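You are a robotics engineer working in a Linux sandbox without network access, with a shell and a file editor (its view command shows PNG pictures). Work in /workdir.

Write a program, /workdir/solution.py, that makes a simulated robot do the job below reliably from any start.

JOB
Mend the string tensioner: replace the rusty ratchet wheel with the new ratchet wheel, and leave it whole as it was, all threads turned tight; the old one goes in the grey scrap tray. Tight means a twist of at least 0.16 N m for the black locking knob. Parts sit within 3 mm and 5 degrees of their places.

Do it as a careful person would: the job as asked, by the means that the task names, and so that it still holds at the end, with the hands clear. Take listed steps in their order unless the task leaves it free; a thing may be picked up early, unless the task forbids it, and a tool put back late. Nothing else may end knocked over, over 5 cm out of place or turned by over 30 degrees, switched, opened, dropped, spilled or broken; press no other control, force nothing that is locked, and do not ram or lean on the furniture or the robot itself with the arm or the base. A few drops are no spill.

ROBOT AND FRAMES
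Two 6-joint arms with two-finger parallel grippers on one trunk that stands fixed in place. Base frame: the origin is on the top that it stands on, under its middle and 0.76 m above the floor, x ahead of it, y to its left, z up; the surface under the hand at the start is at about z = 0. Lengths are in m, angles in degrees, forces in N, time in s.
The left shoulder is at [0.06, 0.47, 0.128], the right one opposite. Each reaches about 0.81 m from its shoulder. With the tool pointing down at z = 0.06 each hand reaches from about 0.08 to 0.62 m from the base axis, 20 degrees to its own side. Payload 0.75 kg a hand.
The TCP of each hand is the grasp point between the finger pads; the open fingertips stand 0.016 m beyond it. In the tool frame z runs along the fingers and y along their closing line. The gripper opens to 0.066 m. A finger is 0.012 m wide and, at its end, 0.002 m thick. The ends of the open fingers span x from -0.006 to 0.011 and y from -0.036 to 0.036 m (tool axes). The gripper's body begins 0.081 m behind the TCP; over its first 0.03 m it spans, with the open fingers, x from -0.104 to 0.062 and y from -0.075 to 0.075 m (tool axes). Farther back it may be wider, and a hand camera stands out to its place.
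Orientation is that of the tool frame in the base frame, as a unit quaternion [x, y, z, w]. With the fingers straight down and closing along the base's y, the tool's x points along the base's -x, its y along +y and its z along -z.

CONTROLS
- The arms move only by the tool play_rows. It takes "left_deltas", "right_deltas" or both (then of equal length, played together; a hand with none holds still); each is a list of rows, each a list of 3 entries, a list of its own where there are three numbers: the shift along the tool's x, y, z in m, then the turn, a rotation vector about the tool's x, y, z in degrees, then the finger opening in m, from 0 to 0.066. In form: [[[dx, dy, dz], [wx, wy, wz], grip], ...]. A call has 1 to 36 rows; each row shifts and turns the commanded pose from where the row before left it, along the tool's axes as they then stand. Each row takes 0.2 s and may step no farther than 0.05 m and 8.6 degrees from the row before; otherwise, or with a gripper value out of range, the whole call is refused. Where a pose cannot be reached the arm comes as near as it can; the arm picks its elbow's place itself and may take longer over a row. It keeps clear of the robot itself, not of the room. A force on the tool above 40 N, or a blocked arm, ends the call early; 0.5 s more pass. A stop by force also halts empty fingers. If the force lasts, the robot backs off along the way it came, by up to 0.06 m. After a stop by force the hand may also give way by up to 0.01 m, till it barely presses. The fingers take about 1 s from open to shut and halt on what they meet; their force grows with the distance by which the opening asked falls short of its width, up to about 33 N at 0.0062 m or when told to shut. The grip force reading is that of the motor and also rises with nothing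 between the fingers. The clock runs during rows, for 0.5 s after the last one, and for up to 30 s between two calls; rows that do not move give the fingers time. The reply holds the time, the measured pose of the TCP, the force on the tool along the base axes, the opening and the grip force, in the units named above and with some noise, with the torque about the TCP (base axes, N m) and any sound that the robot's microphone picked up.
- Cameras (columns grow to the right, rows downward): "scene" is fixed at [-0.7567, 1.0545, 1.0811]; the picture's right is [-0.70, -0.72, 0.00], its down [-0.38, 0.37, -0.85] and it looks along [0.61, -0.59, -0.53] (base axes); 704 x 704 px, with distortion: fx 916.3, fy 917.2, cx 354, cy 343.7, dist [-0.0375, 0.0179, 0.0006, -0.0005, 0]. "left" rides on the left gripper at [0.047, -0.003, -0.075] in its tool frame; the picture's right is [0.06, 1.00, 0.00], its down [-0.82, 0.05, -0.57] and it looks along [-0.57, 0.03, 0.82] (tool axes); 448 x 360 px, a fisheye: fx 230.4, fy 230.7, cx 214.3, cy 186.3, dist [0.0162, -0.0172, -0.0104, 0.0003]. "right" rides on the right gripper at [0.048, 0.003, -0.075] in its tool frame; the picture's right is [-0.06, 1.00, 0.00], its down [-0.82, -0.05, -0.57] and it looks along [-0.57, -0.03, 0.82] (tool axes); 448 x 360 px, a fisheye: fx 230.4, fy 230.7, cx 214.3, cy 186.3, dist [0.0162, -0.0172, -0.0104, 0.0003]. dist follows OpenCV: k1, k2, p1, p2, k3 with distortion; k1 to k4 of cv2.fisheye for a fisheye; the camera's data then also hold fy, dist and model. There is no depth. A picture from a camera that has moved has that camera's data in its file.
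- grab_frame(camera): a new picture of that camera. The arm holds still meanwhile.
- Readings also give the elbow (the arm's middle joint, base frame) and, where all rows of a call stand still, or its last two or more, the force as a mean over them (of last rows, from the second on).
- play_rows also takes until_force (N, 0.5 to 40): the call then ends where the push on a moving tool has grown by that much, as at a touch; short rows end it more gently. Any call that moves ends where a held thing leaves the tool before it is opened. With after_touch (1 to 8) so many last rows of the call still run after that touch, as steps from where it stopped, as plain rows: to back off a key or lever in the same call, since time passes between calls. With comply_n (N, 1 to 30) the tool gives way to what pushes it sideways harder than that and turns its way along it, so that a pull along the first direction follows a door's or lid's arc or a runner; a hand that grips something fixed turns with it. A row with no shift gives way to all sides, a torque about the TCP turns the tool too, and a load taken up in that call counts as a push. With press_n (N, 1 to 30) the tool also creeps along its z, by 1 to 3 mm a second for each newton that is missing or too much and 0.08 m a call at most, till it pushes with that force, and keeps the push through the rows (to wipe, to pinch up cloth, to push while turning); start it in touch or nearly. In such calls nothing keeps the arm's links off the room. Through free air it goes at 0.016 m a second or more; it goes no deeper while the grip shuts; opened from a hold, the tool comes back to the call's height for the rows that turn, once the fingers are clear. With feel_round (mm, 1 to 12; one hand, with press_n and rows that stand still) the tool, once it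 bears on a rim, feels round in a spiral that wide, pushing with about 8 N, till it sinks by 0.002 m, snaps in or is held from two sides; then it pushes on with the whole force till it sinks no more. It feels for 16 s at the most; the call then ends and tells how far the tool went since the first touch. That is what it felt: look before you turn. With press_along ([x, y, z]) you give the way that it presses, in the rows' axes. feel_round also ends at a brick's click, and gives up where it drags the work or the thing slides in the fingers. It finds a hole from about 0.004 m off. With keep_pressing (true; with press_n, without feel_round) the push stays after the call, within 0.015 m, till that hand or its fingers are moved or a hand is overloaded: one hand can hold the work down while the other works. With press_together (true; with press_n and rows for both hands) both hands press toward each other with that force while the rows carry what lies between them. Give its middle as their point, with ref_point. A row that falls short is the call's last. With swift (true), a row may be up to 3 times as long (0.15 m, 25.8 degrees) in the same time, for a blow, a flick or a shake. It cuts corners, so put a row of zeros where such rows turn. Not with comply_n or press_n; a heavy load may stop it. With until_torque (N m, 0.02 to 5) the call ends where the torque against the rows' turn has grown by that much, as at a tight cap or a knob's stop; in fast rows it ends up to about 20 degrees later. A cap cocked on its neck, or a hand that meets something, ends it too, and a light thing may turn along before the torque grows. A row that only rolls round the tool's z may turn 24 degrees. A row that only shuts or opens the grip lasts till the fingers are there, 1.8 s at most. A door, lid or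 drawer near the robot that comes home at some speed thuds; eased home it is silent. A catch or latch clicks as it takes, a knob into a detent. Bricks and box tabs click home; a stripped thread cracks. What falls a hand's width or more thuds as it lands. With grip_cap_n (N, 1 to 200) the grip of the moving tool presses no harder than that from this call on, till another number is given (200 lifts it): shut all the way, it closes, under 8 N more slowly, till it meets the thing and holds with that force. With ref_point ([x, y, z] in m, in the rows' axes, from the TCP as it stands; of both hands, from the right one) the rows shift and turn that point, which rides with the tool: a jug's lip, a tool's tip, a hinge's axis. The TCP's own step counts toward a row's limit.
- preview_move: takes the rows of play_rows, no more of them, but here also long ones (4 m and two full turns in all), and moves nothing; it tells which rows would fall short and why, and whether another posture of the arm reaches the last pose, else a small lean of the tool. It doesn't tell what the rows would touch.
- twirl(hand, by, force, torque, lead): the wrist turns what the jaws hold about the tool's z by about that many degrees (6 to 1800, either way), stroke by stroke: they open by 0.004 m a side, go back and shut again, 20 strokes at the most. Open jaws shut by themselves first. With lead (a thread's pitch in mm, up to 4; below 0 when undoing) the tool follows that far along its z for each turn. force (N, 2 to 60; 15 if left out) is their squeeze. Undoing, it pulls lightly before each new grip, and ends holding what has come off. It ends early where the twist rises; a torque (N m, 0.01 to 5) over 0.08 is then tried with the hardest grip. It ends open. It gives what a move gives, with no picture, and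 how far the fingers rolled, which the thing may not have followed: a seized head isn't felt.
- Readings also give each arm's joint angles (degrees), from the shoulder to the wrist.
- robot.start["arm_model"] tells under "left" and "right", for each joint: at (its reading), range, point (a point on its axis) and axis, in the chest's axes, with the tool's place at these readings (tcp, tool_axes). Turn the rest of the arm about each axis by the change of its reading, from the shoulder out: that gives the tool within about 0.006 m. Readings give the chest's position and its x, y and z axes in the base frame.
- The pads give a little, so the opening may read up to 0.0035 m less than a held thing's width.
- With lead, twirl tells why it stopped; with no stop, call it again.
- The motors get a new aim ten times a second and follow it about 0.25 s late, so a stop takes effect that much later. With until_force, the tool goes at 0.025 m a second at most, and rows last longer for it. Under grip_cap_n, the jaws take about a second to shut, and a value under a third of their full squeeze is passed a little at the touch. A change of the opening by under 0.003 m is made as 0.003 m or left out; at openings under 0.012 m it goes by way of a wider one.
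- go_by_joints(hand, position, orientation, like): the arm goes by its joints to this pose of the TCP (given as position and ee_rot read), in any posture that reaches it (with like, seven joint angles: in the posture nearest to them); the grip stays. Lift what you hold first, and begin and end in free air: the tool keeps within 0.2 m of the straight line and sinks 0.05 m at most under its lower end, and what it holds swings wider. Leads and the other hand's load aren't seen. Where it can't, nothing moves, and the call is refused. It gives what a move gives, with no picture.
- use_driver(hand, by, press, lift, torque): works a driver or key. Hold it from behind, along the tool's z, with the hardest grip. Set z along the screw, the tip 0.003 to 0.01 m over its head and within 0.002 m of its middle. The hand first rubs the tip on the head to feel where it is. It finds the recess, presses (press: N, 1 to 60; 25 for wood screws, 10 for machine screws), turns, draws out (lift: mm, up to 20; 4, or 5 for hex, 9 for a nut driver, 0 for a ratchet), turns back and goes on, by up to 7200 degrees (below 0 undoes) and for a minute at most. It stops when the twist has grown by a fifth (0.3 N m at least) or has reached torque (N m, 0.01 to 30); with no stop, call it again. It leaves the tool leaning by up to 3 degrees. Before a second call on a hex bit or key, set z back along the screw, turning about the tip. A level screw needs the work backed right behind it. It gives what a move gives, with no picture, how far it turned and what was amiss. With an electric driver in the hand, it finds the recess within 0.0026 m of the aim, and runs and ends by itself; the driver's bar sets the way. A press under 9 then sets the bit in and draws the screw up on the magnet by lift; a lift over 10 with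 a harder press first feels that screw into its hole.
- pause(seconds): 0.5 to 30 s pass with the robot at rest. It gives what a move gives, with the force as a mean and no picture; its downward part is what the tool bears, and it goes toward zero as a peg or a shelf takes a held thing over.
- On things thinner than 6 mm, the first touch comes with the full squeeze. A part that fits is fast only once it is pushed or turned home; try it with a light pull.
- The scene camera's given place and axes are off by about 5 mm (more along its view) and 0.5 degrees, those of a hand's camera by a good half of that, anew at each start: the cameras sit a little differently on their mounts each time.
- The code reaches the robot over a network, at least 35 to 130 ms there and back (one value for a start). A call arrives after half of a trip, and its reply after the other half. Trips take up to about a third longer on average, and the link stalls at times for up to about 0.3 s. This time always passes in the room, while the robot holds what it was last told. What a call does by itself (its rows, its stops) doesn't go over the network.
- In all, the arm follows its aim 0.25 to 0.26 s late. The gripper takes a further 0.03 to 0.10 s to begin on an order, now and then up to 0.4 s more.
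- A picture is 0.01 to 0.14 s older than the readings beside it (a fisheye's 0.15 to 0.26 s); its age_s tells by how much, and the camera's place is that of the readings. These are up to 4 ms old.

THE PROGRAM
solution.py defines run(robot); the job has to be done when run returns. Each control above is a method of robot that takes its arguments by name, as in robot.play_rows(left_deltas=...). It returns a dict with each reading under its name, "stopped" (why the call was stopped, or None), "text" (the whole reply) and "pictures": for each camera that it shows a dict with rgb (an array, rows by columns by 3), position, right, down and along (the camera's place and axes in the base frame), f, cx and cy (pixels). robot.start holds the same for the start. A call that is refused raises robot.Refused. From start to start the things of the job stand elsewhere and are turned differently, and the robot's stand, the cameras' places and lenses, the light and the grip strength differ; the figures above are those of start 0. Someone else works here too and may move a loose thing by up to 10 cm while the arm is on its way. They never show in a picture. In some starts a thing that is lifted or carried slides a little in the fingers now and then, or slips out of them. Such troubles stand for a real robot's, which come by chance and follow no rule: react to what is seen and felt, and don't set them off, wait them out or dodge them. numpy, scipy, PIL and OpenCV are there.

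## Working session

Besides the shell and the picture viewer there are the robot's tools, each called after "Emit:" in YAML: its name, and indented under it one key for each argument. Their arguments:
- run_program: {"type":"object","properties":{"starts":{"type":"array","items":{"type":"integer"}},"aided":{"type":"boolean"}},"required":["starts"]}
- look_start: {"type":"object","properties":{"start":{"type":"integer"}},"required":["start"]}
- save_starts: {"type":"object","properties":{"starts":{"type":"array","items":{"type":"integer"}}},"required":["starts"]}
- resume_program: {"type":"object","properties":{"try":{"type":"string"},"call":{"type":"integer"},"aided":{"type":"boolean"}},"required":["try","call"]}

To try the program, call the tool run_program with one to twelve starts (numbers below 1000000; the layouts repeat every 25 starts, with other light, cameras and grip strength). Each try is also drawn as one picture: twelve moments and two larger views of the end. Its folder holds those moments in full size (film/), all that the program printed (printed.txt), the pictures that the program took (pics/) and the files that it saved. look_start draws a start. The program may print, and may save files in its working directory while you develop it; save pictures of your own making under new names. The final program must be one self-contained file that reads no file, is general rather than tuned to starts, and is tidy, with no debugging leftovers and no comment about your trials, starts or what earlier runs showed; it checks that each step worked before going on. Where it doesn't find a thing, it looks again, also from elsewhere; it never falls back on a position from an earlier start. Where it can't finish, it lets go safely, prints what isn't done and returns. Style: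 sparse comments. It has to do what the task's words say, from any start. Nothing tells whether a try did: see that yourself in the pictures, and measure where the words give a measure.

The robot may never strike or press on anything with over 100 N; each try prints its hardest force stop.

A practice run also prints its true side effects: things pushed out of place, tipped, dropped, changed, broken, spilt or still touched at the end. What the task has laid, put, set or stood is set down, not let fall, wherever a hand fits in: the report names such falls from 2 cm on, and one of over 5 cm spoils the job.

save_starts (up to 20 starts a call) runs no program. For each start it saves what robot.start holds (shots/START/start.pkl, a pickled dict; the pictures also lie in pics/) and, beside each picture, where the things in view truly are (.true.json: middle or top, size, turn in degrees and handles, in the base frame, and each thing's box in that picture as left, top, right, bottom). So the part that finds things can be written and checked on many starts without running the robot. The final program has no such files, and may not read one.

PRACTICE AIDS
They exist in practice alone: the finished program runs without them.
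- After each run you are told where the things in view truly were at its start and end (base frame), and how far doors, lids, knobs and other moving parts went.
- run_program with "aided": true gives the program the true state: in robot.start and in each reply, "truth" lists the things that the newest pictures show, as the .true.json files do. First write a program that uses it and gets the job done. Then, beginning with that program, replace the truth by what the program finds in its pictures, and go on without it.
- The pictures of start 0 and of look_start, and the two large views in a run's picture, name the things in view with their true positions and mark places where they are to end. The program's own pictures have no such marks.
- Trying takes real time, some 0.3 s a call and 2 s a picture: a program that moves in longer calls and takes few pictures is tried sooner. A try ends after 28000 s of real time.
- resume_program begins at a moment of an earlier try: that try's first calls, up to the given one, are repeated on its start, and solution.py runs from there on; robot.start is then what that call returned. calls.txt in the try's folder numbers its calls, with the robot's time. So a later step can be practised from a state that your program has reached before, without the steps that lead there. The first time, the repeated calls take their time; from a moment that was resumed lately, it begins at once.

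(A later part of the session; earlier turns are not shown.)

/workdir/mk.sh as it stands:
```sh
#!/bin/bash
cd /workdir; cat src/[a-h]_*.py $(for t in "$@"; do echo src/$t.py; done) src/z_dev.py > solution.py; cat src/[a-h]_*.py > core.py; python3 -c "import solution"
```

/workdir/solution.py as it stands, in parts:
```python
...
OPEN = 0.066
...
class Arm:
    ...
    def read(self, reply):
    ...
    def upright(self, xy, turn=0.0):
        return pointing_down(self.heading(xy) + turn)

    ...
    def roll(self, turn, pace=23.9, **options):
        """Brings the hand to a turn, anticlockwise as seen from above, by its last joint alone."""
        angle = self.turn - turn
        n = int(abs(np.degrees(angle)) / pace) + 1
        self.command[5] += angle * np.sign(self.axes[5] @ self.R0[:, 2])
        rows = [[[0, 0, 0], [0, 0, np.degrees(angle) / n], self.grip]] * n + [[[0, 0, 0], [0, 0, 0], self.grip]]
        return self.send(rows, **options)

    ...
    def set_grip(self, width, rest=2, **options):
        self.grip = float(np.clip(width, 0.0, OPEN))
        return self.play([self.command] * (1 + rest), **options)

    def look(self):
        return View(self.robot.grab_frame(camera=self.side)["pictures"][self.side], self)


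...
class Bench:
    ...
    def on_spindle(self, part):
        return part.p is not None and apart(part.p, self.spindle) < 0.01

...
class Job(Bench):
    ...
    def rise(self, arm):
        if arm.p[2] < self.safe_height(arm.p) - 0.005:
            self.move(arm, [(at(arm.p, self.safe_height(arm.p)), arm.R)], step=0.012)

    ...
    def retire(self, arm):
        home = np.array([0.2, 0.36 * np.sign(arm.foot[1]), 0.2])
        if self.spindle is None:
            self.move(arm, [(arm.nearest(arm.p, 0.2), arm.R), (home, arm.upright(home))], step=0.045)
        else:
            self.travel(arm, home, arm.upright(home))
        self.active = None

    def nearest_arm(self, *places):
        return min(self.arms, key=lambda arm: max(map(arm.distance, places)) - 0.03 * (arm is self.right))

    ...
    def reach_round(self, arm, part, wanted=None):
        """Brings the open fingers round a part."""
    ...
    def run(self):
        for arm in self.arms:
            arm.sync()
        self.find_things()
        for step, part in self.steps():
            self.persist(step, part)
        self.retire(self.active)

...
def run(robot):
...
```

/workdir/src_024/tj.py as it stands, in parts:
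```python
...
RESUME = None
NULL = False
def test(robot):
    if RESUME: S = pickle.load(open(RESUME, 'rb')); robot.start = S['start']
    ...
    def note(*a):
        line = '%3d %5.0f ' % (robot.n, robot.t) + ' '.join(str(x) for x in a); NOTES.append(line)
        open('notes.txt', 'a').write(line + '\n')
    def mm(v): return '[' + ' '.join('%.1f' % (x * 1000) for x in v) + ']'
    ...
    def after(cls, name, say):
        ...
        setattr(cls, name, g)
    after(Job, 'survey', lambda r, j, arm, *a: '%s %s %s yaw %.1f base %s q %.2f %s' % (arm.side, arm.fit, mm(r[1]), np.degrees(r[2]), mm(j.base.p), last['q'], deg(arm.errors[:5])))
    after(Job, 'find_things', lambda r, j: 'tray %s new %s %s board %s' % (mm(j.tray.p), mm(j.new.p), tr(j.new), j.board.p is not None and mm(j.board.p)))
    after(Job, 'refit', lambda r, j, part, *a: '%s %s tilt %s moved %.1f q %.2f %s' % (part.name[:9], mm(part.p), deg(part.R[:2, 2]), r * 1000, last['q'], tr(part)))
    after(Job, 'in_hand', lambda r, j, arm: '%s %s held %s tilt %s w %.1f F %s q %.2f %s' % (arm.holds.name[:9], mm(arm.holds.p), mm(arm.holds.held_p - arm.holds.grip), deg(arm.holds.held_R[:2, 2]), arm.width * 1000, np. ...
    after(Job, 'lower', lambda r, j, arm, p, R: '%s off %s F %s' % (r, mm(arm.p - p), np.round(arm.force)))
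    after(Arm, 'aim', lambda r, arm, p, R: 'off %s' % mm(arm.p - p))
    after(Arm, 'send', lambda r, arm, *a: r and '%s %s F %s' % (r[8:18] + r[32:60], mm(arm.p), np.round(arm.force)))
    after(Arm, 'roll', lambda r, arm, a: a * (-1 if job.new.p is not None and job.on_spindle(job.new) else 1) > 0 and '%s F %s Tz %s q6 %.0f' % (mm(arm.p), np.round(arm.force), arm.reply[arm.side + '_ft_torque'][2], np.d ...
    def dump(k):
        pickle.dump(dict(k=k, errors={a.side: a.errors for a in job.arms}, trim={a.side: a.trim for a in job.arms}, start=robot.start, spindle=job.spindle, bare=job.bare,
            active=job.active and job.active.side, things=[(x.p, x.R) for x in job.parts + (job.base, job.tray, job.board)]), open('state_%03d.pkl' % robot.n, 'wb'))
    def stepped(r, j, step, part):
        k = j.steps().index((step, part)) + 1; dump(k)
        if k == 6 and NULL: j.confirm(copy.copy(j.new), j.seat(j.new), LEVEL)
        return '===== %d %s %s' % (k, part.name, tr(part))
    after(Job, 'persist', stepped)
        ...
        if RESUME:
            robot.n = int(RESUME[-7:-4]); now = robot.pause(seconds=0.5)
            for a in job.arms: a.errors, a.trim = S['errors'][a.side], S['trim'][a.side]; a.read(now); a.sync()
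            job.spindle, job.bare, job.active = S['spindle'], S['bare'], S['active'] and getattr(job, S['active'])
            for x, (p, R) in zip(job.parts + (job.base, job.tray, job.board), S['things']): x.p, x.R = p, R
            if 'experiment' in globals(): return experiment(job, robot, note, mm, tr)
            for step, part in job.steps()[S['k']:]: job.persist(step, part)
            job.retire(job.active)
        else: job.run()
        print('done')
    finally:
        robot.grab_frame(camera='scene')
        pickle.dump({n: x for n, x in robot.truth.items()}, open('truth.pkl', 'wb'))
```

```bash
cd /workdir && cat src/a_arm.py src/z_dev.py src/x1.py brief.sh
```

```text
"""Mend the string tensioner: swap the rusty ratchet wheel for the new one."""
import contextlib
import copy

import cv2
import numpy as np
from scipy.optimize import least_squares
from scipy.spatial.transform import Rotation

UP = np.array([0.0, 0.0, 1.0])
LEVEL = np.eye(3)
DOWN = np.diag([-1.0, 1.0, -1.0])
OPEN = 0.066
TIPS = np.array([0.003, 0.0, 0.016])  # between the fingertips, in tool axes
JOINTS = [0, 1, 3, 4, 5, 6]


class Trouble(Exception):
    """The job cannot be finished."""


class Setback(Trouble):
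    """A step has failed and may be tried again."""


def rot(vector):
    return Rotation.from_rotvec(vector).as_matrix()


def rotvec(matrix):
    return Rotation.from_matrix(matrix).as_rotvec()


def unit(v):
    return v / np.linalg.norm(v, axis=-1, keepdims=True)


def wrap(angle, period=2 * np.pi):
    return (angle + period / 2) % period - period / 2


def at(xy, z):
    return np.array([xy[0], xy[1], z])


def toward(yaw):
    return np.array([np.cos(yaw), np.sin(yaw)])


def apart(a, b):
    return np.linalg.norm(np.asarray(a)[..., :2] - np.asarray(b)[..., :2], axis=-1)


def pointing_down(yaw):
    """The tool pointing down, its camera looking toward yaw and its fingers closing across it."""
    return rot(UP * yaw) @ DOWN


def turn_onto(a, b):
    axis = np.cross(a, b)
    return rot(axis * np.arctan2(np.linalg.norm(axis), a @ b) / (np.linalg.norm(axis) + 1e-12))


def given_pose(picture):
    axes = np.array([picture["right"], picture["down"], picture["along"]]).T
    return rot(rotvec(axes)), np.array(picture["position"], float)


class Arm:
    """One arm, driven in true poses: its joint offsets and joint friction are taken into account."""

    def __init__(self, robot, side):
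        self.robot, self.side = robot, side
        model = robot.start["arm_model"][side]
        chest = np.array(robot.start["chest position"])
        self.q0 = np.radians(model["at"])[JOINTS]
        self.limits = np.radians(model["range"])[JOINTS]
        self.points = np.array(model["point"])[JOINTS] + chest
        self.axes = unit(np.array(model["axis"])[JOINTS])
        self.p0 = np.array(model["tcp"]) + chest
        self.R0 = rot(rotvec(np.array(model["tool_axes"]).T))
        self.foot = at(self.points[0], 0.0)
        R, t = given_pose(robot.start["pictures"][side])
        self.eye_R, self.eye_t = self.R0.T @ R, self.R0.T @ (t - self.p0)
        # Offsets of five joints, the foot's turn and shift, the camera mount's turn and shift.
        self.errors = np.zeros(17)
        self.trim = np.zeros((2, 6))
        self.grip, self.holds = OPEN, None
        self.read(robot.start)
        self.command = self.q.copy()

    def fk(self, q, jacobian=False):
        R, t, axes, points = np.eye(3), np.zeros(3), [], []
        for axis, point, r in zip(self.axes, self.points, rot(self.axes * (q - self.q0)[:, None])):
            axes.append(R @ axis)
            points.append(R @ point + t)
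            t = t + R @ (point - r @ point)
            R = R @ r
        p = R @ self.p0 + t
        if not jacobian:
            return p, R @ self.R0
        axes = np.array(axes)
        return p, R @ self.R0, np.vstack([np.cross(axes, p - np.array(points)).T, axes.T])

    def ik(self, p, R, q):
        q = q.copy()
        for _ in range(60):
            now_p, now_R, J = self.fk(q, True)
            miss = np.r_[p - now_p, rotvec(R @ now_R.T)]
            if np.abs(miss).max() < 1e-6:
                return q
            step = np.linalg.solve(J.T @ J + 1e-6 * np.eye(6), J.T @ miss)
            q += step * min(1.0, 0.25 / np.abs(step).max())
        raise Setback(f"the {self.side} arm cannot reach {np.round(p, 3)}")

    def true_pose(self, q, errors):
        p, R = self.fk(q + np.r_[0.0, errors[:5]])
        lean = rot(errors[5:8])
        return self.foot + errors[8:11] + lean @ (p - self.foot), lean @ R

    def joints_for(self, p, R, near):
        offsets, lean = np.r_[0.0, self.errors[:5]], rot(self.errors[5:8])
        return self.ik(self.foot + lean.T @ (p - self.foot - self.errors[8:11]), lean.T @ R, near + offsets) - offsets

    def shift_frame(self, seen, true, turn):
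        """Moves the arm's idea of the room, so that what it saw at one place lies at another."""
        turn = rot(UP * turn)
        self.errors[5:8] = rotvec(turn @ rot(self.errors[5:8]))
        self.errors[8:11] = at(true, 0.0) + turn @ (self.foot + self.errors[8:11] - at(seen, 0.0)) - self.foot
        self.read(self.reply)

    def read(self, reply):
        self.reply = reply
        q = np.radians(reply[self.side + "_joint angles"])[JOINTS]
        p, _, J = self.fk(q, True)
        miss = np.array(reply[self.side + "_position"]) - p
        self.q = q + np.linalg.solve(J[:3].T @ J[:3] + 0.02 * np.eye(6), J[:3].T @ miss)
        self.p, self.R = self.true_pose(self.q, self.errors)
        self.width = reply[self.side + "_gripper_width"]
        self.force = np.array(reply.get(self.side + "_mean force", reply[self.side + "_wrist_force"]))
        return reply

    def heading(self, xy):
        return np.arctan2(xy[1] - self.foot[1], xy[0] - self.foot[0])

    def upright(self, xy, turn=0.0):
        return pointing_down(self.heading(xy) + turn)

    def lean_and_turn(self, p, R):
        lean = turn_onto(-UP, R[:, 2])
        ahead = -(lean.T @ R)[:, 0]
        return rotvec(lean), wrap(np.arctan2(ahead[1], ahead[0]) - self.heading(p))

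    def distance(self, xy):
        return apart(xy, self.foot + self.errors[8:11])

    def beyond(self, xy, z):
        """How far a place lies outside the reach of the hand pointing down."""
        return self.distance(xy) - np.interp(z, [0.075, 0.165, 0.2, 0.25], [0.578, 0.55, 0.53, 0.495])

    def nearest(self, xy, z):
        shift = np.clip(0.0, self.beyond(xy, z), self.distance(xy) - 0.18)
        return at(xy[:2] - shift * toward(self.heading(xy)), z)

    def lag(self, q, way):
        """Where each joint comes to rest beside its command after moving the given way."""
        load = 0.49 * np.sin(q[1] + 0.2) + 0.3 * np.sin(q[1] + q[2])
        ahead = np.radians([-0.18, -0.45 + 1.2 * load, 0.15, -0.2, -0.35, -0.1])
        back = np.radians([0.1, 0.55 + 3.3 * load, 0.9, 0.15, 0.25, 0.1])
        return np.where(way > 0, ahead + self.trim[0], back + self.trim[1])

    def play(self, commands, **options):
        rows = []
        p, R = self.fk(self.command)
        for command in commands:
            to_p, to_R = self.fk(command)
            shift, turn = R.T @ (to_p - p), np.degrees(rotvec(R.T @ to_R))
            n = int(max(np.linalg.norm(shift) / 0.049, np.linalg.norm(turn) / 8.5)) + 1
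            part = rot(np.radians(turn) / n)
            for _ in range(n):
                rows.append([(shift / n).tolist(), (turn / n).tolist(), self.grip])
                shift = part.T @ shift
            p, R = to_p, to_R
        self.command = commands[-1].copy()
        return self.send(rows, **options)

    def send(self, rows, **options):
        for i in range(0, len(rows), 36):
            reply = self.read(self.robot.play_rows(**{self.side + "_deltas": rows[i:i + 36]}, **options))
            if reply["stopped"] or "out of reach" in reply["text"]:
                self.sync()
                return reply["stopped"] or "out of reach"
        return None

    def follow(self, poses, step=0.03, rest=2, **options):
        """Goes through true poses in straight lines; returns why it was stopped, if it was."""
        p, R, path = self.p, self.R, [self.q]
        for to_p, to_R in poses:
            turn = rotvec(R.T @ to_R)
            n = int(max(np.linalg.norm(to_p - p) / step, np.linalg.norm(turn) / np.radians(6.5))) + 1
            for k in np.arange(1, n + 1) / n:
                path.append(self.joints_for(p + k * (to_p - p), R @ rot(k * turn), path[-1]))
            p, R = to_p, to_R
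        return self.trace(path[1:], rest, **options)

    def trace(self, path, rest=2, **options):
        """Leads each joint's command by its friction; a joint that need hardly move is left at rest."""
        anchor, way = self.q.copy(), np.zeros(6)
        command, commands = self.command.copy(), []
        for q in path:
            ahead = (q - anchor) * way > 0
            moves = ahead | (np.abs(q - anchor) > np.radians([0.12, 0.1, 0.12, 0.25, 0.15, 0.3]))
            way, anchor = np.where(moves, np.sign(q - anchor), way), np.where(moves, q, anchor)
            command = np.where(moves, q - self.lag(q, way), command)
            commands.append(command)
        return self.play(commands + [command] * rest, **options)

    def reaches(self, p, R):
        """Whether the hand can turn to these axes where it is, and then go to the place."""
        (now_p, now_R), (to_p, to_R) = self.fk(self.command), self.fk(self.joints_for(p, R, self.q))
        rows = [[[0, 0, 0], np.degrees(rotvec(now_R.T @ to_R)).tolist(), self.grip],
                [((to_p - now_p) @ to_R).tolist(), [0, 0, 0], self.grip]]
        return "fall short" not in self.robot.preview_move(**{self.side + "_deltas": rows})["text"]

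    def aim(self, p, R, within=0.0006):
        """Comes down to a pose with a run-up of every joint, anew till friction is allowed for."""
        goal = self.joints_for(p, R, self.q)
        run = self.joints_for(p + UP * 0.01, R, goal) - goal
        run = np.where(run >= 0, 1, -1) * np.maximum(np.abs(run), np.radians(0.8))
        run[[0, 3, 5]] = np.radians([0.8, 1.0, 1.0])
        for _ in range(7):
            self.trace([goal + k * run for k in (1.0, 1.0, 0.75, 0.5, 0.25, 0.0)], rest=3)
            if apart(self.p, p) < within:
                return
            self.trim[(run > 0).astype(int), range(6)] += np.clip(0.8 * (self.q - goal), -0.005, 0.005)

    @property
    def turn(self):
        return self.lean_and_turn(self.p, self.R)[1]

    def roll(self, turn, pace=23.9, **options):
        """Brings the hand to a turn, anticlockwise as seen from above, by its last joint alone."""
        angle = self.turn - turn
        n = int(abs(np.degrees(angle)) / pace) + 1
        self.command[5] += angle * np.sign(self.axes[5] @ self.R0[:, 2])
        rows = [[[0, 0, 0], [0, 0, np.degrees(angle) / n], self.grip]] * n + [[[0, 0, 0], [0, 0, 0], self.grip]]
        return self.send(rows, **options)

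    def sync(self, command=None):
        """Sets the robot's commanded pose, which stops and long chains of rows leave uncertain."""
        self.command = (self.q if command is None else command).copy()
        p, R = self.fk(self.command)
        with contextlib.suppress(self.robot.Refused):
            self.read(self.robot.go_by_joints(hand=self.side, position=p.tolist(),
                                              orientation=Rotation.from_matrix(R).as_quat().tolist(),
                                              like=self.reply[self.side + "_joint angles"]))

    def set_grip(self, width, rest=2, **options):
        self.grip = float(np.clip(width, 0.0, OPEN))
        return self.play([self.command] * (1 + rest), **options)

    def look(self):
        return View(self.robot.grab_frame(camera=self.side)["pictures"][self.side], self)


import pickle, time, traceback
np.set_printoptions(precision=2, suppress=True, linewidth=200)
class Spy:
    def __init__(s, robot):
        s._r = robot; s.log = []; s.start = robot.start; s.Refused = robot.Refused; s.n = 0; s.t = 0; s.truth = {}
        s.note(robot.start)
    def note(s, r):
        for x in r.get('truth', []) or []: s.truth[x['name']] = x
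    def __getattr__(s, name):
        f = getattr(s._r, name)
        def g(**k):
            try: r = f(**k)
            except s.Refused as e:
                open('notes.txt', 'a').write('!! REFUSED %s %s\n' % (name, str(e)[:150])); raise
            s.n += 1; s.t = r.get('time', s.t)
            s.log.append((name, k, r)); s.note(r)
            return r
        return g
def run(robot):
    spy = Spy(robot)
    try:
        test(spy)
    except Exception:
        t = traceback.format_exc(); open("trace.txt", "w").write(t); print(t.splitlines()[-1], [l.split()[-1] for l in t.splitlines() if "File" in l and l.split()[-1] != "g"])
    finally:
        pickle.dump((robot.start, spy.log), open('log.pkl', 'wb'))

RESUME='/workdir/runs/018_start24/state_375.pkl'
def experiment(job, robot, note, mm, tr):
    knob=job.knob
    job.persist(job.screw_on, knob)
    arm=job.right
    def yaw():
        arm.look(); return robot.truth['black locking knob']['yaw']
    note('YAW', yaw())
    job.reach_round(arm, knob, arm.upright(job.spindle, 0))
    for by,t in ((-30,0.16),(-30,0.2),(-30,0.25),(-30,0.3),(90,0.3),(60,0.4),(60,0.5),(60,0.7),(60,1.0)):
        r=arm.read(robot.twirl(hand='right', by=by, force=30, torque=t))
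        note('TW', by, t, 'yaw', yaw(), [l for l in r['text'].splitlines() if 'sound' in l or 'heard' in l or 'crack' in l])
#!/bin/bash
for d in /workdir/runs/$1*; do echo "## $(basename $d)"; grep -E '!!|search|locate|twirl|lower False' $d/notes.txt | cut -c1-${2:-170} | head -${3:-9}; tail -1 $d/notes.txt | cut -c1-130; done
```

```bash
cd /workdir && cat src/b_view.py src/c_edges.py src/d_calibrate.py
```

```text
class Grid:
    """A level raster: columns run along x, rows along y."""

    def __init__(self, low, high, cell):
        self.low, self.cell = np.array(low, float), cell
        self.x, self.y = np.meshgrid(np.arange(low[0], high[0], cell, dtype=np.float32),
                                     np.arange(low[1], high[1], cell, dtype=np.float32))

    def points(self, z):
        return np.dstack([self.x, self.y, np.full_like(self.x, z)])

    def place(self, cells):
        return self.low + self.cell * np.asarray(cells, float)

    def cells(self, xy):
        return (np.asarray(xy)[..., :2] - self.low) / self.cell


TABLE = Grid((-0.05, -0.6), (0.6, 0.55), 0.001)


class View:
    """A hand camera's picture with its true pose."""

    def __init__(self, picture, arm):
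        self.arm, self.width = arm, arm.width
        self.rgb = np.asarray(picture["rgb"], np.float32)
        self.gray = cv2.cvtColor(self.rgb, cv2.COLOR_RGB2GRAY)
        self.tone = np.sqrt(self.rgb * (100 / max(np.median(self.gray), 10)) + 8)
        self.soft = cv2.GaussianBlur(self.tone, (0, 0), 0.6)
        self.f = np.array([picture["f"], picture["fy"]], np.float32)
        self.c = np.array([picture["cx"], picture["cy"]], np.float32)
        self.k = [float(k) for k in picture["dist"]]
        R, t = given_pose(picture)
        tool = R @ arm.eye_R.T
        self.q = arm.ik(t - tool @ arm.eye_t, tool, arm.q)
        self.place(arm.errors)
        self.free = self.clear_of_fingers()

    def pose(self, errors):
        p, R = self.arm.true_pose(self.q, errors)
        return R @ rot(errors[11:14]) @ self.arm.eye_R, p + R @ (self.arm.eye_t + errors[14:]), p, R

    def place(self, errors):
        self.R, self.t, self.tool_p, self.tool_R = self.pose(errors)

    def bent(self, angle):
        a2, k = angle * angle, self.k
        return 1 + a2 * (k[0] + a2 * (k[1] + a2 * (k[2] + a2 * k[3])))

    def project(self, points):
        points = np.asarray(points)
        c = (points - self.t.astype(points.dtype)) @ self.R.astype(points.dtype)
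        r = np.hypot(c[..., 0], c[..., 1]) + 1e-9
        angle = np.arctan2(r, c[..., 2])
        pixels = c[..., :2] * (angle * self.bent(angle) / r)[..., None] * self.f + self.c
        return np.where((angle < 1.25)[..., None], pixels, -99)

    def rays(self, pixels):
        a = (np.asarray(pixels, float) - self.c) / self.f
        d = np.linalg.norm(a, axis=-1) + 1e-12
        angle = d.copy()
        for _ in range(8):
            angle = d / self.bent(angle)
        return np.concatenate([a * (np.sin(angle) / d)[..., None], np.cos(angle)[..., None]], -1) @ self.R.T

    def on_level(self, pixels, z):
        rays = self.rays(pixels)
        return self.t + rays * ((z - self.t[2]) / rays[..., 2:])

    def sample(self, image, points, how=cv2.INTER_LINEAR):
        u = self.project(points).astype(np.float32)
        return cv2.remap(image, u[..., 0], u[..., 1], how)

    def clear_of_fingers(self):
        free = np.zeros(self.gray.shape, np.uint8)
        cv2.circle(free, tuple(int(c) for c in self.c), 245, 1, -1)
        half = self.width / 2
        for side in (-1, 1):
            finger = np.array([[x, side * (half + y), z] for x, y, z in (
                (0.012, -0.002, 0.019), (0.012, 0.006, 0.019), (-0.008, -0.002, 0.019), (-0.008, 0.006, 0.019),
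                (0.014, -0.002, -0.04), (0.014, 0.03, -0.03), (0.014, 0.045, -0.05), (-0.03, -0.002, -0.07),
                (0.005, -0.002, -0.07), (-0.01, 0.05, -0.07))])
            pixels = self.project(self.tool_p + finger @ self.tool_R.T)
            corner = [[free.shape[1] * (side > 0), y] for y in (170, free.shape[0])]
            hull = cv2.convexHull(np.vstack([pixels[pixels[:, 0] != -99], corner]).astype(np.int32))
            cv2.fillConvexPoly(free, hull, 0)
        return free

    def without(self, points):
        """The same view, with what lies behind these points left out."""
        view, pixels = copy.copy(self), self.project(points)
        view.free = cv2.fillConvexPoly(self.free.copy(), cv2.convexHull(pixels.astype(np.int32)), 0)
        return view

    def flatten(self):
        """Lays the picture on the table, with even contrast."""
        points = TABLE.points(0.0)
        near = np.hypot(TABLE.x - self.t[0], TABLE.y - self.t[1]) < 1.5 * self.t[2]
        seen = ((self.sample(self.free, points, cv2.INTER_NEAREST) > 0) & near).astype(np.float32)
        gray = cv2.GaussianBlur(self.sample(self.gray, points), (0, 0), 0.8)
        weight = cv2.blur(seen, (25, 25)) + 1e-3
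        gray = (gray - cv2.blur(gray * seen, (25, 25)) / weight) * seen
        gray /= np.sqrt(np.abs(cv2.blur(gray * gray, (25, 25))) / weight + 25)
        self.flat = np.clip(128 + 50 * gray, 0, 255).astype(np.uint8)
        self.flat_seen = cv2.erode(seen.astype(np.uint8), np.ones((17, 17), np.uint8))


class Outline:
    """Points on a thing's edges, in its own axes, with the way each edge runs (anticlockwise round the thing).

    side 1 marks lower edges, seen where the wall faces the camera, -1 upper edges, which stand
    out where it faces away, 0 edges seen all round. rough is how far the true edge strays.
    """

    def __init__(self, points, ways, side=0, rough=0.0):
        self.points, self.ways = np.array(points), np.array(ways)
        self.normals = np.cross(self.ways, UP)
        self.side, self.rough = side + np.zeros(len(points)), rough + np.zeros(len(points))

    def __add__(self, other):
        return Outline(*(np.concatenate([getattr(self, name), getattr(other, name)])
                         for name in ("points", "ways", "side", "rough")))

    def raised(self, z):
        return Outline(self.points + UP * z, self.ways, self.side, self.rough)


def ring(radius, z=0.0, side=0, rough=0.0):
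    a = np.linspace(0, 2 * np.pi, int(24 + 2400 * radius), endpoint=False)
    return Outline(np.c_[radius * np.cos(a), radius * np.sin(a), z + 0 * a], np.c_[-np.sin(a), np.cos(a), 0 * a],
                   side, rough)


def line(a, b, side=0, gap=0.003):
    a, b = np.array(a), np.array(b)
    n = int(np.linalg.norm(b - a) / gap) + 1
    return Outline(np.linspace(a, b, n + 2)[1:-1], [unit(b - a)] * n, side)


def rectangle(length, width, z=0.0, side=0, corner=0.008):
    x, y = length / 2, width / 2
    edges = [line([s * x, s * (corner - y), z], [s * x, s * (y - corner), z], side)
             + line([s * (x - corner), s * y, z], [s * (corner - x), s * y, z], side) for s in (1, -1)]
    return edges[0] + edges[1]


def level_edges(view, grid, z):
    """Edge directions (as doubled angles) of a picture laid on the level z, and where it shows that level."""
    points = grid.points(z)
    seen = view.sample(view.free, points, cv2.INTER_NEAREST) > 0
    seen &= np.hypot(grid.x - view.t[0], grid.y - view.t[1]) < 1.7 * (view.t[2] - z)
    seen = cv2.erode(seen.astype(np.uint8), np.ones((3, 3), np.uint8)).astype(np.float32)
    image = cv2.GaussianBlur(view.sample(view.tone, points), (0, 0), 0.7)
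    gx, gy = (cv2.Sobel(image, cv2.CV_32F, 1 - k, k, scale=0.125) for k in (0, 1))
    power = (gx * gx + gy * gy).sum(2)
    scale = seen / (power + cv2.blur(power, (5, 5)) + 0.02) * 1.6
    return (gx * gx - gy * gy).sum(2) * scale, 2 * (gx * gy).sum(2) * scale, seen


def outline_votes(edges, grid, outline, yaw=0.0):
    """For each cell as the outline's middle: the share of it that edges bear out, and the share in sight."""
    points, normals = (a @ rot(UP * yaw).T for a in (outline.points, outline.normals))
    cells = points[:, :2] / grid.cell
    half = int(np.abs(cells).max()) + 2
    low = np.floor(cells).astype(int)
    weights = (normals[:, 0] ** 2 - normals[:, 1] ** 2, 2 * normals[:, 0] * normals[:, 1], np.ones(len(cells)))
    maps = []
    for image, weight in zip(edges, weights):
        kernel = np.zeros((2 * half + 1, 2 * half + 1), np.float32)
        for corner in ((0, 0), (0, 1), (1, 0), (1, 1)):
            share = np.prod(1 - np.abs(low + corner - cells), axis=1)
            np.add.at(kernel, (half + low[:, 1] + corner[1], half + low[:, 0] + corner[0]), weight * share)
        maps.append(cv2.filter2D(image, -1, kernel / len(cells), borderType=cv2.BORDER_CONSTANT))
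    return maps[0] + maps[1], maps[2]


def peaks(score, grid, count=5, apart=0.015):
    score, found = score.copy(), []
    for _ in range(count):
        row, column = np.unravel_index(np.argmax(score), score.shape)
        found.append((grid.place([column, row]), float(score[row, column])))
        cv2.circle(score, (int(column), int(row)), int(apart / grid.cell), -9.0, -1)
    return found


def edges_across(view, outline, p, R, reach):
    """Edges that cross the outline's normals within reach pixels.

    Gives, for each point in sight: how a change of pose moves it, its roughness in pixels, and
    the places and strengths of the edges along its normal.
    """
    points, normals = p + outline.points @ R.T, outline.normals @ R.T
    facing = (unit(view.t - points) * normals).sum(1)
    keep = (facing * outline.side >= 0) & (view.sample(view.free, points[None], cv2.INTER_NEAREST)[0] > 0)
    if keep.sum() < 4:
        return None
    points = points[keep]
    u = view.project(points)
    slopes = np.stack([view.project(points + 1e-5 * axis) - u for axis in R.T], 2) / 1e-5
    along = unit(np.einsum("nij,nj->ni", slopes, outline.ways[keep]))
    across = along[:, ::-1] * [1, -1]
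    shift = np.einsum("ni,nij->nj", across, slopes)
    steps = np.arange(-reach - 1.5, reach + 1.6, 0.5)
    lanes = []
    for lane in (-1.2, 0.0, 1.2):
        pixels = (u[:, None] + across[:, None] * steps[:, None] + lane * along[:, None]).astype(np.float32)
        lanes.append(cv2.remap(view.soft, pixels[..., 0], pixels[..., 1], cv2.INTER_LINEAR,
                               borderMode=cv2.BORDER_REPLICATE))
    profile = sum(lanes) / 3
    rise = np.linalg.norm(profile[:, 4:] - profile[:, :-4], axis=2) / 2
    sideways = np.linalg.norm(lanes[2] - lanes[0], axis=2)[:, 3:-3] / 2.4
    before, top, after = rise[:, :-2], rise[:, 1:-1], rise[:, 2:]
    places = steps[3:-3] + 0.25 * np.clip((after - before) / (2 * top - before - after + 1e-9), -1, 1)
    strengths = (top > before) * (top >= after) * top ** 2 / (top ** 2 + 4 * sideways ** 2 + 0.25 ** 2)
    rough = outline.rough[keep] * np.abs((shift * outline.normals[keep]).sum(1))
    return np.c_[shift, np.cross(outline.points[keep], shift)], rough, places, strengths ** 2, np.flatnonzero(keep)


def fit_outline(views, outline, p, R, spread, reach=6):
    """Moves a pose till its outline lies on edges; spread is how freely, along and about its own axes.

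    Gives the pose, the share of the outline in sight that edges bear out, and the share in sight.
    """
    spread, moved = np.array(spread, float), np.zeros(6)
    for reach, blurs in ((reach, (reach / 2, reach / 3, reach / 4)), (4, (1.5, 1.2, 1.0)), (3, (0.8, 0.6, 0.6))):
        found = [e for e in (edges_across(view, outline, p, R, reach) for view in views) if e]
        if not found:
            return p, R, 0.0, 0.0
        J, rough, places, strengths, _ = (np.concatenate(a) for a in zip(*found))
        J, step = J * spread, np.zeros(6)
        for blur in np.repeat(blurs, 3):
            width = np.hypot(blur, rough)
            pull = strengths * np.exp(-0.5 * ((places - (J @ step)[:, None]) / width[:, None]) ** 2)
            mass = pull.sum(1) + 1e-9
            weight = mass / (mass + 0.15) / width ** 2 / 4
            aim = (pull * places).sum(1) / mass
            step = np.linalg.solve(J.T @ (J * weight[:, None]) + np.eye(6), J.T @ (weight * aim) - moved)
        moved += step
        p, R = p + R @ (step * spread)[:3], R @ rot((step * spread)[3:])
    whole = len(outline.side) - np.abs(outline.side).sum() / 2
    return p, R, float(np.sqrt(pull.max(1)).mean()), len(J) / len(views) / whole


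def shared_rays(a, b, levels):
    """Rays, in camera axes, to spots of the cloth that two views both show."""
    both = a.flat_seen & b.flat_seen
    if both.sum() < 3000:
        return None
    here = cv2.goodFeaturesToTrack(a.flat, 200, 0.15, 8, mask=both, blockSize=9)
    if here is None:
        return None
    there, found, unlike = cv2.calcOpticalFlowPyrLK(a.flat, b.flat, here, None, winSize=(17, 17), maxLevel=levels)
    good = (found[:, 0] > 0) & (unlike[:, 0] < 14)
    if good.sum() < 20:
        return None
    here, there = here[good, 0], there[good, 0]
    _, flat = cv2.findHomography(here, there, cv2.RANSAC, 1.0)
    if flat is None or flat.sum() < 20:
        return None
    return [unit(np.c_[TABLE.place(c[flat[:, 0] > 0]), np.zeros(flat.sum())] - v.t) @ v.R
            for c, v in ((here, a), (there, b))]


def table_misses(pose_a, rays_a, pose_b, rays_b):
    """How far apart matched rays meet the table, as an angle."""
    spots, reach = [], []
    for (R, t), rays in ((pose_a, rays_a), (pose_b, rays_b)):
        rays = rays @ R.T
        reach.append(-t[2] / rays[:, 2:])
        spots.append(t[:2] + rays[:, :2] * reach[-1])
    return ((spots[0] - spots[1]) / np.hypot(*reach)).ravel()


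def fingertips_seen(views):
    """Where the fingertips lie in the camera's axes, from views that were all taken with open fingers."""
    view = copy.copy(views[0])
    view.soft = np.median([other.soft for other in views], 0).astype(np.float32)
    view.free = np.ones_like(view.free)
    half = np.mean([other.width for other in views]) / 2 + 0.0002
    fingers = [line([0.0071, s * half, 0.016], [-0.001, s * half, 0.016], gap=0.0007)
               + line([-0.0023, s * half, 0.014], [-0.0088, s * half, -0.024], gap=0.0015)
               + line([0.0086, s * (half + 0.002), 0.0136], [0.0134, s * (half + 0.0164), -0.014], gap=0.0012)
               for s in (-1, 1)]
    shifts = [[x, y, 0.0] for x in (-0.003, 0.003) for y in (-0.003, 0.003)]
    fits = [fit_outline([view], fingers[0] + fingers[1], view.tool_p + view.tool_R @ shift, view.tool_R,
                        [0.004] * 3 + [0] * 3, reach=12) for shift in shifts]
    p, R, borne, _ = max(fits, key=lambda fit: fit[2])
    return (p + R @ TIPS - view.t) @ view.R if borne > 0.6 else None


def calibrate(arm, views):
    """Finds the arm's errors with which all views agree on the cloth and show the fingers where they are."""
    spread = np.r_[np.radians([0.6, 0.6, 3, 3, 3, 0.5, 0.5, 1e-3]), 1e-6, 1e-6, 0.002, np.radians([0.3] * 3), [0.003] * 3]
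    tips = fingertips_seen(views)
    for levels in (3, 2, 0):
        for view in views:
            view.flatten()
        pairs = [(i, j, shared_rays(views[i], views[j], levels)) for i in range(len(views)) for j in range(i)]
        pairs = [pair for pair in pairs if pair[2]]
        if len(pairs) < len(views) - 1:
            return False

        def misses(x):
            poses = [view.pose(x * spread) for view in views]
            e = np.concatenate([table_misses(poses[i][:2], a, poses[j][:2], b) for i, j, (a, b) in pairs]) / 0.002
            R, t, tool_p, tool_R = poses[0]
            off = [] if tips is None else ((tool_p + tool_R @ TIPS - t) @ R - tips) / 0.00005
            return np.r_[e / (1 + e * e) ** 0.25, off, 4 * x]

        fit = least_squares(misses, arm.errors / spread, max_nfev=25)
        arm.errors = fit.x * spread
        for view in views:
            view.place(arm.errors)
    arm.read(arm.reply)
    arm.fit = (len(pairs), np.median(np.abs(fit.fun)), tips is not None)  #DEV
    return np.median(np.abs(fit.fun)) < 0.8


def bare_cloth(views):
    """Where views from different places agree on the table's level, so that nothing stands there."""
    def mean(image):
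        return cv2.blur(image, (21, 21))

    for view in views:
        view.flatten()
    flats = [cv2.GaussianBlur(view.flat.astype(np.float32) - 128, (0, 0), 1.0) for view in views]
    flats = [flat / np.sqrt(mean(flat * flat) + 30) for flat in flats]
    bare = np.zeros(TABLE.x.shape, np.uint8)
    for i, a in enumerate(views):
        for j, b in enumerate(views[:i]):
            if apart(a.t, b.t) > 0.06:
                bare |= (mean(flats[i] * flats[j]) > 0.55) & a.flat_seen & b.flat_seen
    return bare
```

```bash
cd /workdir && cat src/e_things.py src/f_bench.py; ls runs | tail -20
```

```text
CHROMA = np.array([[1, -1, 0], [1, 1, -2]], np.float32).T / np.sqrt([2, 6], dtype=np.float32)
GREY = (-0.02, -0.1)
GLARE = 245
SPINDLE_TIP = 0.121


class Part:
    """A round part. Its pose (p, R) is that of the middle of its top face."""

    def __init__(self, name, seat, height, radius, depth, face, colour, rims, shades=(0.4, 5.0)):
        self.name, self.seat, self.height, self.radius = name, seat, height, radius
        self.face, self.colour, self.shades = face, np.array(colour, np.float32), shades
        # Where its top lies in the hand. The knob, which has no hole, sits on the wrist's axis.
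        self.grip = TIPS * [face[0] > 0, 0, 1] - UP * depth
        self.outline = rims + ring(0.0052) if face[0] else rims
        self.p, self.R, self.lost = None, LEVEL, False
        self.held_p, self.held_R = self.grip, DOWN

    def tool_at(self, R):
        """Where the TCP holds the part by its rim, with the tool in these axes."""
        return self.p - 0.007 * self.R[:, 2] - R @ (self.grip + UP * 0.007)

    def hull(self, p, R, margin=0.0):
        rim = ring(self.radius + margin).points[::4]
        return p + np.vstack([rim, rim - UP * self.height]) @ R.T

    def likeness(self, rgb):
        """How well colours match the part's, however bright; glare may wash them out."""
        chroma = np.log(rgb + 12) @ CHROMA
        share = np.clip(chroma @ self.colour / (self.colour @ self.colour), 0.6, 1.3)
        return np.exp(-0.5 * ((chroma - share[..., None] * self.colour) ** 2).sum(-1) / 0.12 ** 2)

    def face_colours(self, view, p, R):
        points = np.stack([p + ring(0.01).points * r / 0.01 @ R.T for r in np.linspace(*self.face, 4)])
        seen = view.sample(view.free, points, cv2.INTER_NEAREST) > 0
        return view.sample(view.rgb, points)[seen] if seen.mean() > 0.4 else None

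    def face_match(self, view, p, R):
        rgb = self.face_colours(view, p, R)
        return 0.0 if rgb is None else float(np.maximum(self.likeness(rgb), 0.5 * (rgb.max(1) > GLARE)).mean())

    def shade_match(self, view, p, R):
        """Whether the face is about as light as the part's, beside the rest of the picture."""
        rgb = self.face_colours(view, p, R)
        shade = 1.0 if rgb is None else (np.median(rgb.mean(1)) + 1) / (np.median(view.gray) + 1)
        return min(1.0, shade / self.shades[0], self.shades[1] / shade)

    def fit(self, views, p, R, spread, reach=8):
        """The nearby pose that the views bear out best, and how well, from 0 to 1."""
        p, R, borne, seen = fit_outline(views, self.outline, p, R, spread, reach)
        colour = max(self.face_match(view, p, R) for view in views)
        return p, R, borne * min(1.0, colour / 0.5, seen / 0.5)

    def candidates(self, view, count=5):
        """Places that look like the part's face."""
        z = self.height + 0.006
        grid = Grid(view.t[:2] - 1.3 * (view.t[2] - z), view.t[:2] + 1.3 * (view.t[2] - z), 0.0015)
        points = grid.points(z)
        seen = (view.sample(view.free, points, cv2.INTER_NEAREST) > 0).astype(np.float32)
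        rgb = cv2.GaussianBlur(view.sample(view.rgb, points), (0, 0), 0.7)
        light = np.log(rgb.mean(2) + 12)
        slope = np.hypot(*np.gradient(light))
        even = (self.likeness(rgb) / (1 + (slope / 0.08) ** 2)).astype(np.float32)
        distance = np.hypot(*np.mgrid[-25:26, -25:26]) * grid.cell

        def mean(image, inner, outer):
            kernel = ((distance >= inner) & (distance <= outer)).astype(np.float32)
            return cv2.filter2D(image * seen, -1, kernel / kernel.sum(), borderType=cv2.BORDER_CONSTANT)

        score = mean(even, *self.face) - 0.5 * mean(even, self.radius + 0.003, self.radius + 0.009)
        if self.face[0]:
            score *= 0.6 + np.clip(mean(light, 0.007, 0.011) - mean(light, 0.0, 0.005), 0.0, 0.8)
        score *= mean(seen, 0.0, 0.012) > 0.95
        return [at(xy, z) for xy, value in peaks(score, grid, count) if value > 0.1]

    def seek(self, view):
        """Poses, with their scores, in which the part may be lying somewhere in a view."""
        found = []
        for p in self.candidates(view):
            fits = [self.fit([view], view.on_level(view.project(p), self.height + z), LEVEL,
                             [0.004] * 3 + [0.15, 0.15, 0]) for z in (0.0, 0.01, 0.02)]
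            p, R, score = max(fits, key=lambda fit: fit[2])
            if p[2] > self.height - 0.012:
                found.append((p, R, score * self.shade_match(view, p, R)))
        return sorted(found, key=lambda fit: -fit[2])


def make_parts():
    teeth = ring(0.0134) + ring(0.0246, -0.0043, rough=0.001)
    wheel = dict(seat=0.03, height=0.015, radius=0.026, depth=0.0125, face=(0.007, 0.021), rims=teeth)
    return (
        Part("rusty ratchet wheel", colour=(0.23, 0.2), **wheel),
        Part("new ratchet wheel", colour=GREY, **wheel),
        Part("brass drum half", 0.045, 0.014, 0.024, 0.0125, (0.007, 0.017), (0.19, 0.78),
             ring(0.0193) + ring(0.0239, -0.0048) + ring(0.0236, -0.014, 1)),
        Part("blue drum half", 0.059, 0.014, 0.024, 0.0115, (0.007, 0.021), (-0.4, -0.8),
             ring(0.0237, 0.0, -1) + ring(0.0238, -0.01, 1)),
        Part("white nylon collar", 0.073, 0.016, 0.013, 0.0125, (0.0068, 0.0112), GREY,
             ring(0.0128, 0.0, -1) + ring(0.0129, -0.016, 1), shades=(1.8, 20.0)),
        Part("red hand wheel", 0.089, 0.018, 0.0255, 0.014, (0.007, 0.022), (0.67, 0.32),
             ring(0.0254, 0.0, -1) + ring(0.0256, -0.0126, 1)),
        Part("black locking knob", 0.108, 0.025, 0.0167, 0.0135, (0.0, 0.014), GREY,
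             ring(0.0165, 0.0, -1) + ring(0.0159, 0.0, 1) + ring(0.0161, -0.0176, 1), shades=(0.01, 0.8)))


class Box:
    """A rectangular thing standing on the table, known by its upper edge."""

    def __init__(self, name, length, width, height, side, corner):
        self.name, self.size, self.height = name, np.array([length, width]), height
        self.outline = rectangle(length, width, 0.0, side, corner)
        self.edge = rectangle(length, width, 0.0, 0, 0.0)
        self.p, self.R, self.lost = None, LEVEL, False

    @property
    def yaw(self):
        return np.arctan2(self.R[1, 0], self.R[0, 0])

    def fit(self, views, p, R, reach=6):
        p, R, borne, seen = fit_outline(views, self.outline, p, R, [0.003, 0.003, 0, 0, 0, 0.04], reach)
        return p, R, borne * min(1.0, seen * len(views) / 0.4)

    def distance(self, xy, margin=0.0):
        local = (np.asarray(xy)[..., :2] - self.p[:2]) @ self.R[:2, :2]
        return np.linalg.norm(np.maximum(np.abs(local) - self.size / 2 - margin, 0.0), axis=-1)

    def seek(self, views, around, span):
        """Poses within span of a place, with their scores, the best first."""
        grid = Grid(around[:2] - span - self.size[0], around[:2] + span + self.size[0], 0.002)
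        edges = [sum(maps) for maps in zip(*(level_edges(view, grid, self.height) for view in views))]
        near = np.hypot(grid.x - around[0], grid.y - around[1]) < span
        guesses = []
        for yaw in np.radians(np.arange(0, 180, 3)):
            votes, seen = outline_votes(edges, grid, self.edge, yaw)
            guesses += [(score, tuple(xy), yaw) for xy, score in peaks(near * votes / (seen + 0.5), grid, 2, 0.03)]
        distinct = []
        for _, xy, yaw in sorted(guesses, reverse=True):
            if len(distinct) < 8 and all(apart(xy, a) > 0.012 or abs(wrap(yaw - b, np.pi)) > 0.15 for a, b in distinct):
                distinct.append((xy, yaw))
        return sorted((self.fit(views, at(xy, self.height), rot(UP * yaw)) for xy, yaw in distinct),
                      key=lambda fit: -fit[2])


HOVER, LOW = 0.165, 0.075  # heights of the TCP over the spindle and over the open table
TRUNK = np.zeros(2)


def hand_gap(points, p, R, inner):
    """About how near the open hand comes to some points; its fingers will close in to inner."""
    x, y, z = ((points - p) @ R).T
    back = TIPS[2] - z
    finger = np.max([-back, np.abs(x - TIPS[0]) - 0.006 - 0.1 * back, inner - np.abs(y),
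                     0.85 * (np.abs(y) - 0.036 - 0.6 * back)], 0)
    body = np.max([z + 0.07, np.abs(x + 0.021) - 0.083, np.abs(y) - 0.075], 0)
    return np.minimum(finger, body).min()


def slab(low, high, z):
    return Grid(low, np.add(high, 0.001), 0.004).points(z).reshape(-1, 3)


def pillar(radius, height):
    return np.vstack([ring(radius, z).points for z in np.arange(height, 0.0, -0.01)])


class Bench:
    """What is known of the things on the table."""

    def __init__(self):
        self.parts = make_parts()
        self.base = Box("tensioner base", 0.1885, 0.123, 0.019, -1, 0.008)
        self.tray = Box("grey scrap tray", 0.118, 0.098, 0.031, 0, 0.012)
        self.board = Box("spare part board", 0.09, 0.09, 0.008, -1, 0.004)
        self.spindle = None
        self.bare = np.zeros(TABLE.x.shape, np.uint8)

    def safe_height(self, xy):
        return np.clip(HOVER - 1.1 * min(apart(xy, self.spindle) - 0.06, 2 * (apart(xy, TRUNK) - 0.12)), LOW, HOVER)

    def on_spindle(self, part):
        return part.p is not None and apart(part.p, self.spindle) < 0.01

    def seat(self, part):
        return at(self.spindle, part.seat + part.height)

    def shift_spindle(self, shift):
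        stack = [part for part in self.parts if self.on_spindle(part)]
        self.spindle = self.spindle + shift
        self.base.p = at(self.spindle, self.base.height)
        for part in stack:
            part.p = at(self.spindle, part.p[2])

    def past_spindle(self, view, part):
        """A view without the length of the spindle that stands above a part."""
        top = part.seat + part.height + 0.008
        if top > SPINDLE_TIP:
            return view
        return view.without(at(self.spindle, 0.0) + np.vstack([ring(0.0058, z).points for z in (top, SPINDLE_TIP)]))

    def others(self, part):
        return [other for other in self.parts if other is not part and other.p is not None and not other.lost]

    def claimed(self, part, p):
        """Whether another part is known to be at a place."""
        return any(np.linalg.norm(p - other.p) < 0.02 for other in self.others(part))

    def obstacles(self, part):
        """Clouds of points on all that stands round a part."""
        base, tray, board = self.base, self.tray, self.board
        clouds = [other.hull(other.p, other.R) for other in self.others(part)]
        clouds += [at(part.p, 0.0) + slab((-0.05, -0.05), (0.05, 0.05), 0.0),
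                   at(self.spindle, 0.0) + pillar(0.005, 0.125), pillar(0.05, 0.15),
                   base.p + slab(-base.size / 2, base.size / 2, 0.0) @ base.R.T,
                   tray.p + np.vstack([tray.edge.points, tray.edge.raised(-0.015).points]) @ tray.R.T]
        if board.p is not None:
            clouds += [board.p + slab(-board.size / 2, board.size / 2, 0.0) @ board.R.T,
                       board.p + ring(0.005, 0.012).points]
        return clouds

    def grip_choices(self, arm, part, pitches=(0,)):
        """Tool axes for taking a loose part, the roomiest first."""
        clouds, choices = self.obstacles(part), []
        for pitch in np.radians(pitches):
            for turn in np.radians(np.arange(-135, 136, 7.5)):
                R = turn_onto(UP, part.R[:, 2]) @ arm.upright(part.p, turn) @ rot([0, pitch, 0])
                gaps = np.array([hand_gap(cloud, part.tool_at(R), R, part.radius - 0.002) for cloud in clouds])
                choices.append((np.exp(-gaps / 0.005).sum() + 0.02 * turn ** 2 + pitch ** 2, R))
        return [R for _, R in sorted(choices, key=lambda choice: choice[0])]

    def spindle_axes(self, arm):
        """Fingers across the base, where they miss its pawl and post."""
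        return arm.upright(self.spindle, wrap(self.base.yaw - arm.heading(self.spindle), np.pi))

    def free_spot(self, part, arms, near):
        """A bare place for a part that these arms reach, as near to another as may be."""
        xy = TABLE.points(0.0)[::4, ::4, :2]
        room = cv2.distanceTransform(self.bare, cv2.DIST_L2, 5)[::4, ::4] * TABLE.cell
        gaps = [room - 0.035, apart(xy, TRUNK) - 0.18, apart(xy, self.spindle) - 0.14, xy[..., 0] - 0.06]
        gaps += [box.distance(xy) - part.radius - 0.028 for box in (self.base, self.tray, self.board)
                 if box.p is not None]
        gaps += [apart(xy, other.p) - other.radius - part.radius - 0.03 for other in self.others(part)]
        for arm in arms:
            gaps += [arm.distance(xy) - 0.22, -5 * (arm.beyond(xy, LOW) + 0.008)]
        cost = apart(xy, near) + sum((np.minimum(gap, 0) / 0.015) ** 2 for gap in gaps)
        return xy[np.unravel_index(np.argmin(cost), cost.shape)].astype(float)
023_start29
023_start33
023_start34
023_start40
023_start46
023_start47
023_start55
024_start18
024_start43
024_start51
024_start56
024_start57
024_start60
024_start62
024_start63
024_start64
024_start66
024_start69
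024_start74
025_start14
```

```bash
cd /workdir && python3 - <<'E'
s=open('src/tj.py').read()
s=s.replace("""        else: job.run()
        print('done')
""","""        else: job.run()
        print('done')
        if PROBE:
            pickle.dump({n: x for n, x in robot.truth.items()}, open('truth_done.pkl', 'wb'))
            arm = job.nearest_arm(job.spindle); knob = job.knob
            job.reach_round(arm, knob, arm.upright(job.spindle, 0.0))
            def yaw():
                arm.look(); return robot.truth['black locking knob']['yaw']
            y0 = yaw(); out = []
            for t in (0.17, 0.21, 0.25, 0.30):
                arm.set_grip(0.0, grip_cap_n=200)
                st = arm.roll(arm.turn + np.radians(25), pace=1.5, until_torque=t) or ''
                arm.set_grip(0.046); arm.roll(0.0)
                out.append('%.2f:%s:%s' % (t, 'T' if 'torque' in st else '-', round(yaw() - y0, 1)))
            note('PROBE', *out)
            arm.set_grip(OPEN); job.rise(arm); job.retire(arm)
""")
s=s.replace("NULL = False","NULL = False\nPROBE = True")
s=s.replace("""    after(Arm, 'roll', lambda r, arm, a: a * (-1 if job.new.p is not None and job.on_spindle(job.new) else 1) > 0 and '%s F %s Tz %s q6 %.0f' % (mm(arm.p), np.round(arm.force), arm.reply[arm.side + '_ft_torque'][2], np.degrees(arm.q[5])))""",
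"""    after(Arm, 'roll', lambda r, arm, a: a * (-1 if job.new.p is not None and job.on_spindle(job.new) else 1) > 0 and '%s F %s Tz %s q6 %.0f' % (mm(arm.p), np.round(arm.force), arm.reply[arm.side + '_ft_torque'][2], np.degrees(arm.q[5])))""")
open('src/tj.py','w').write(s)
E
sed -i 's/twirl|lower False/twirl|PROBE|lower False/' brief.sh
./mk.sh tj && grep -n "PROBE" solution.py
```

```text
1425:PROBE = True
1500:        if PROBE:
1512:            note('PROBE', *out)
```

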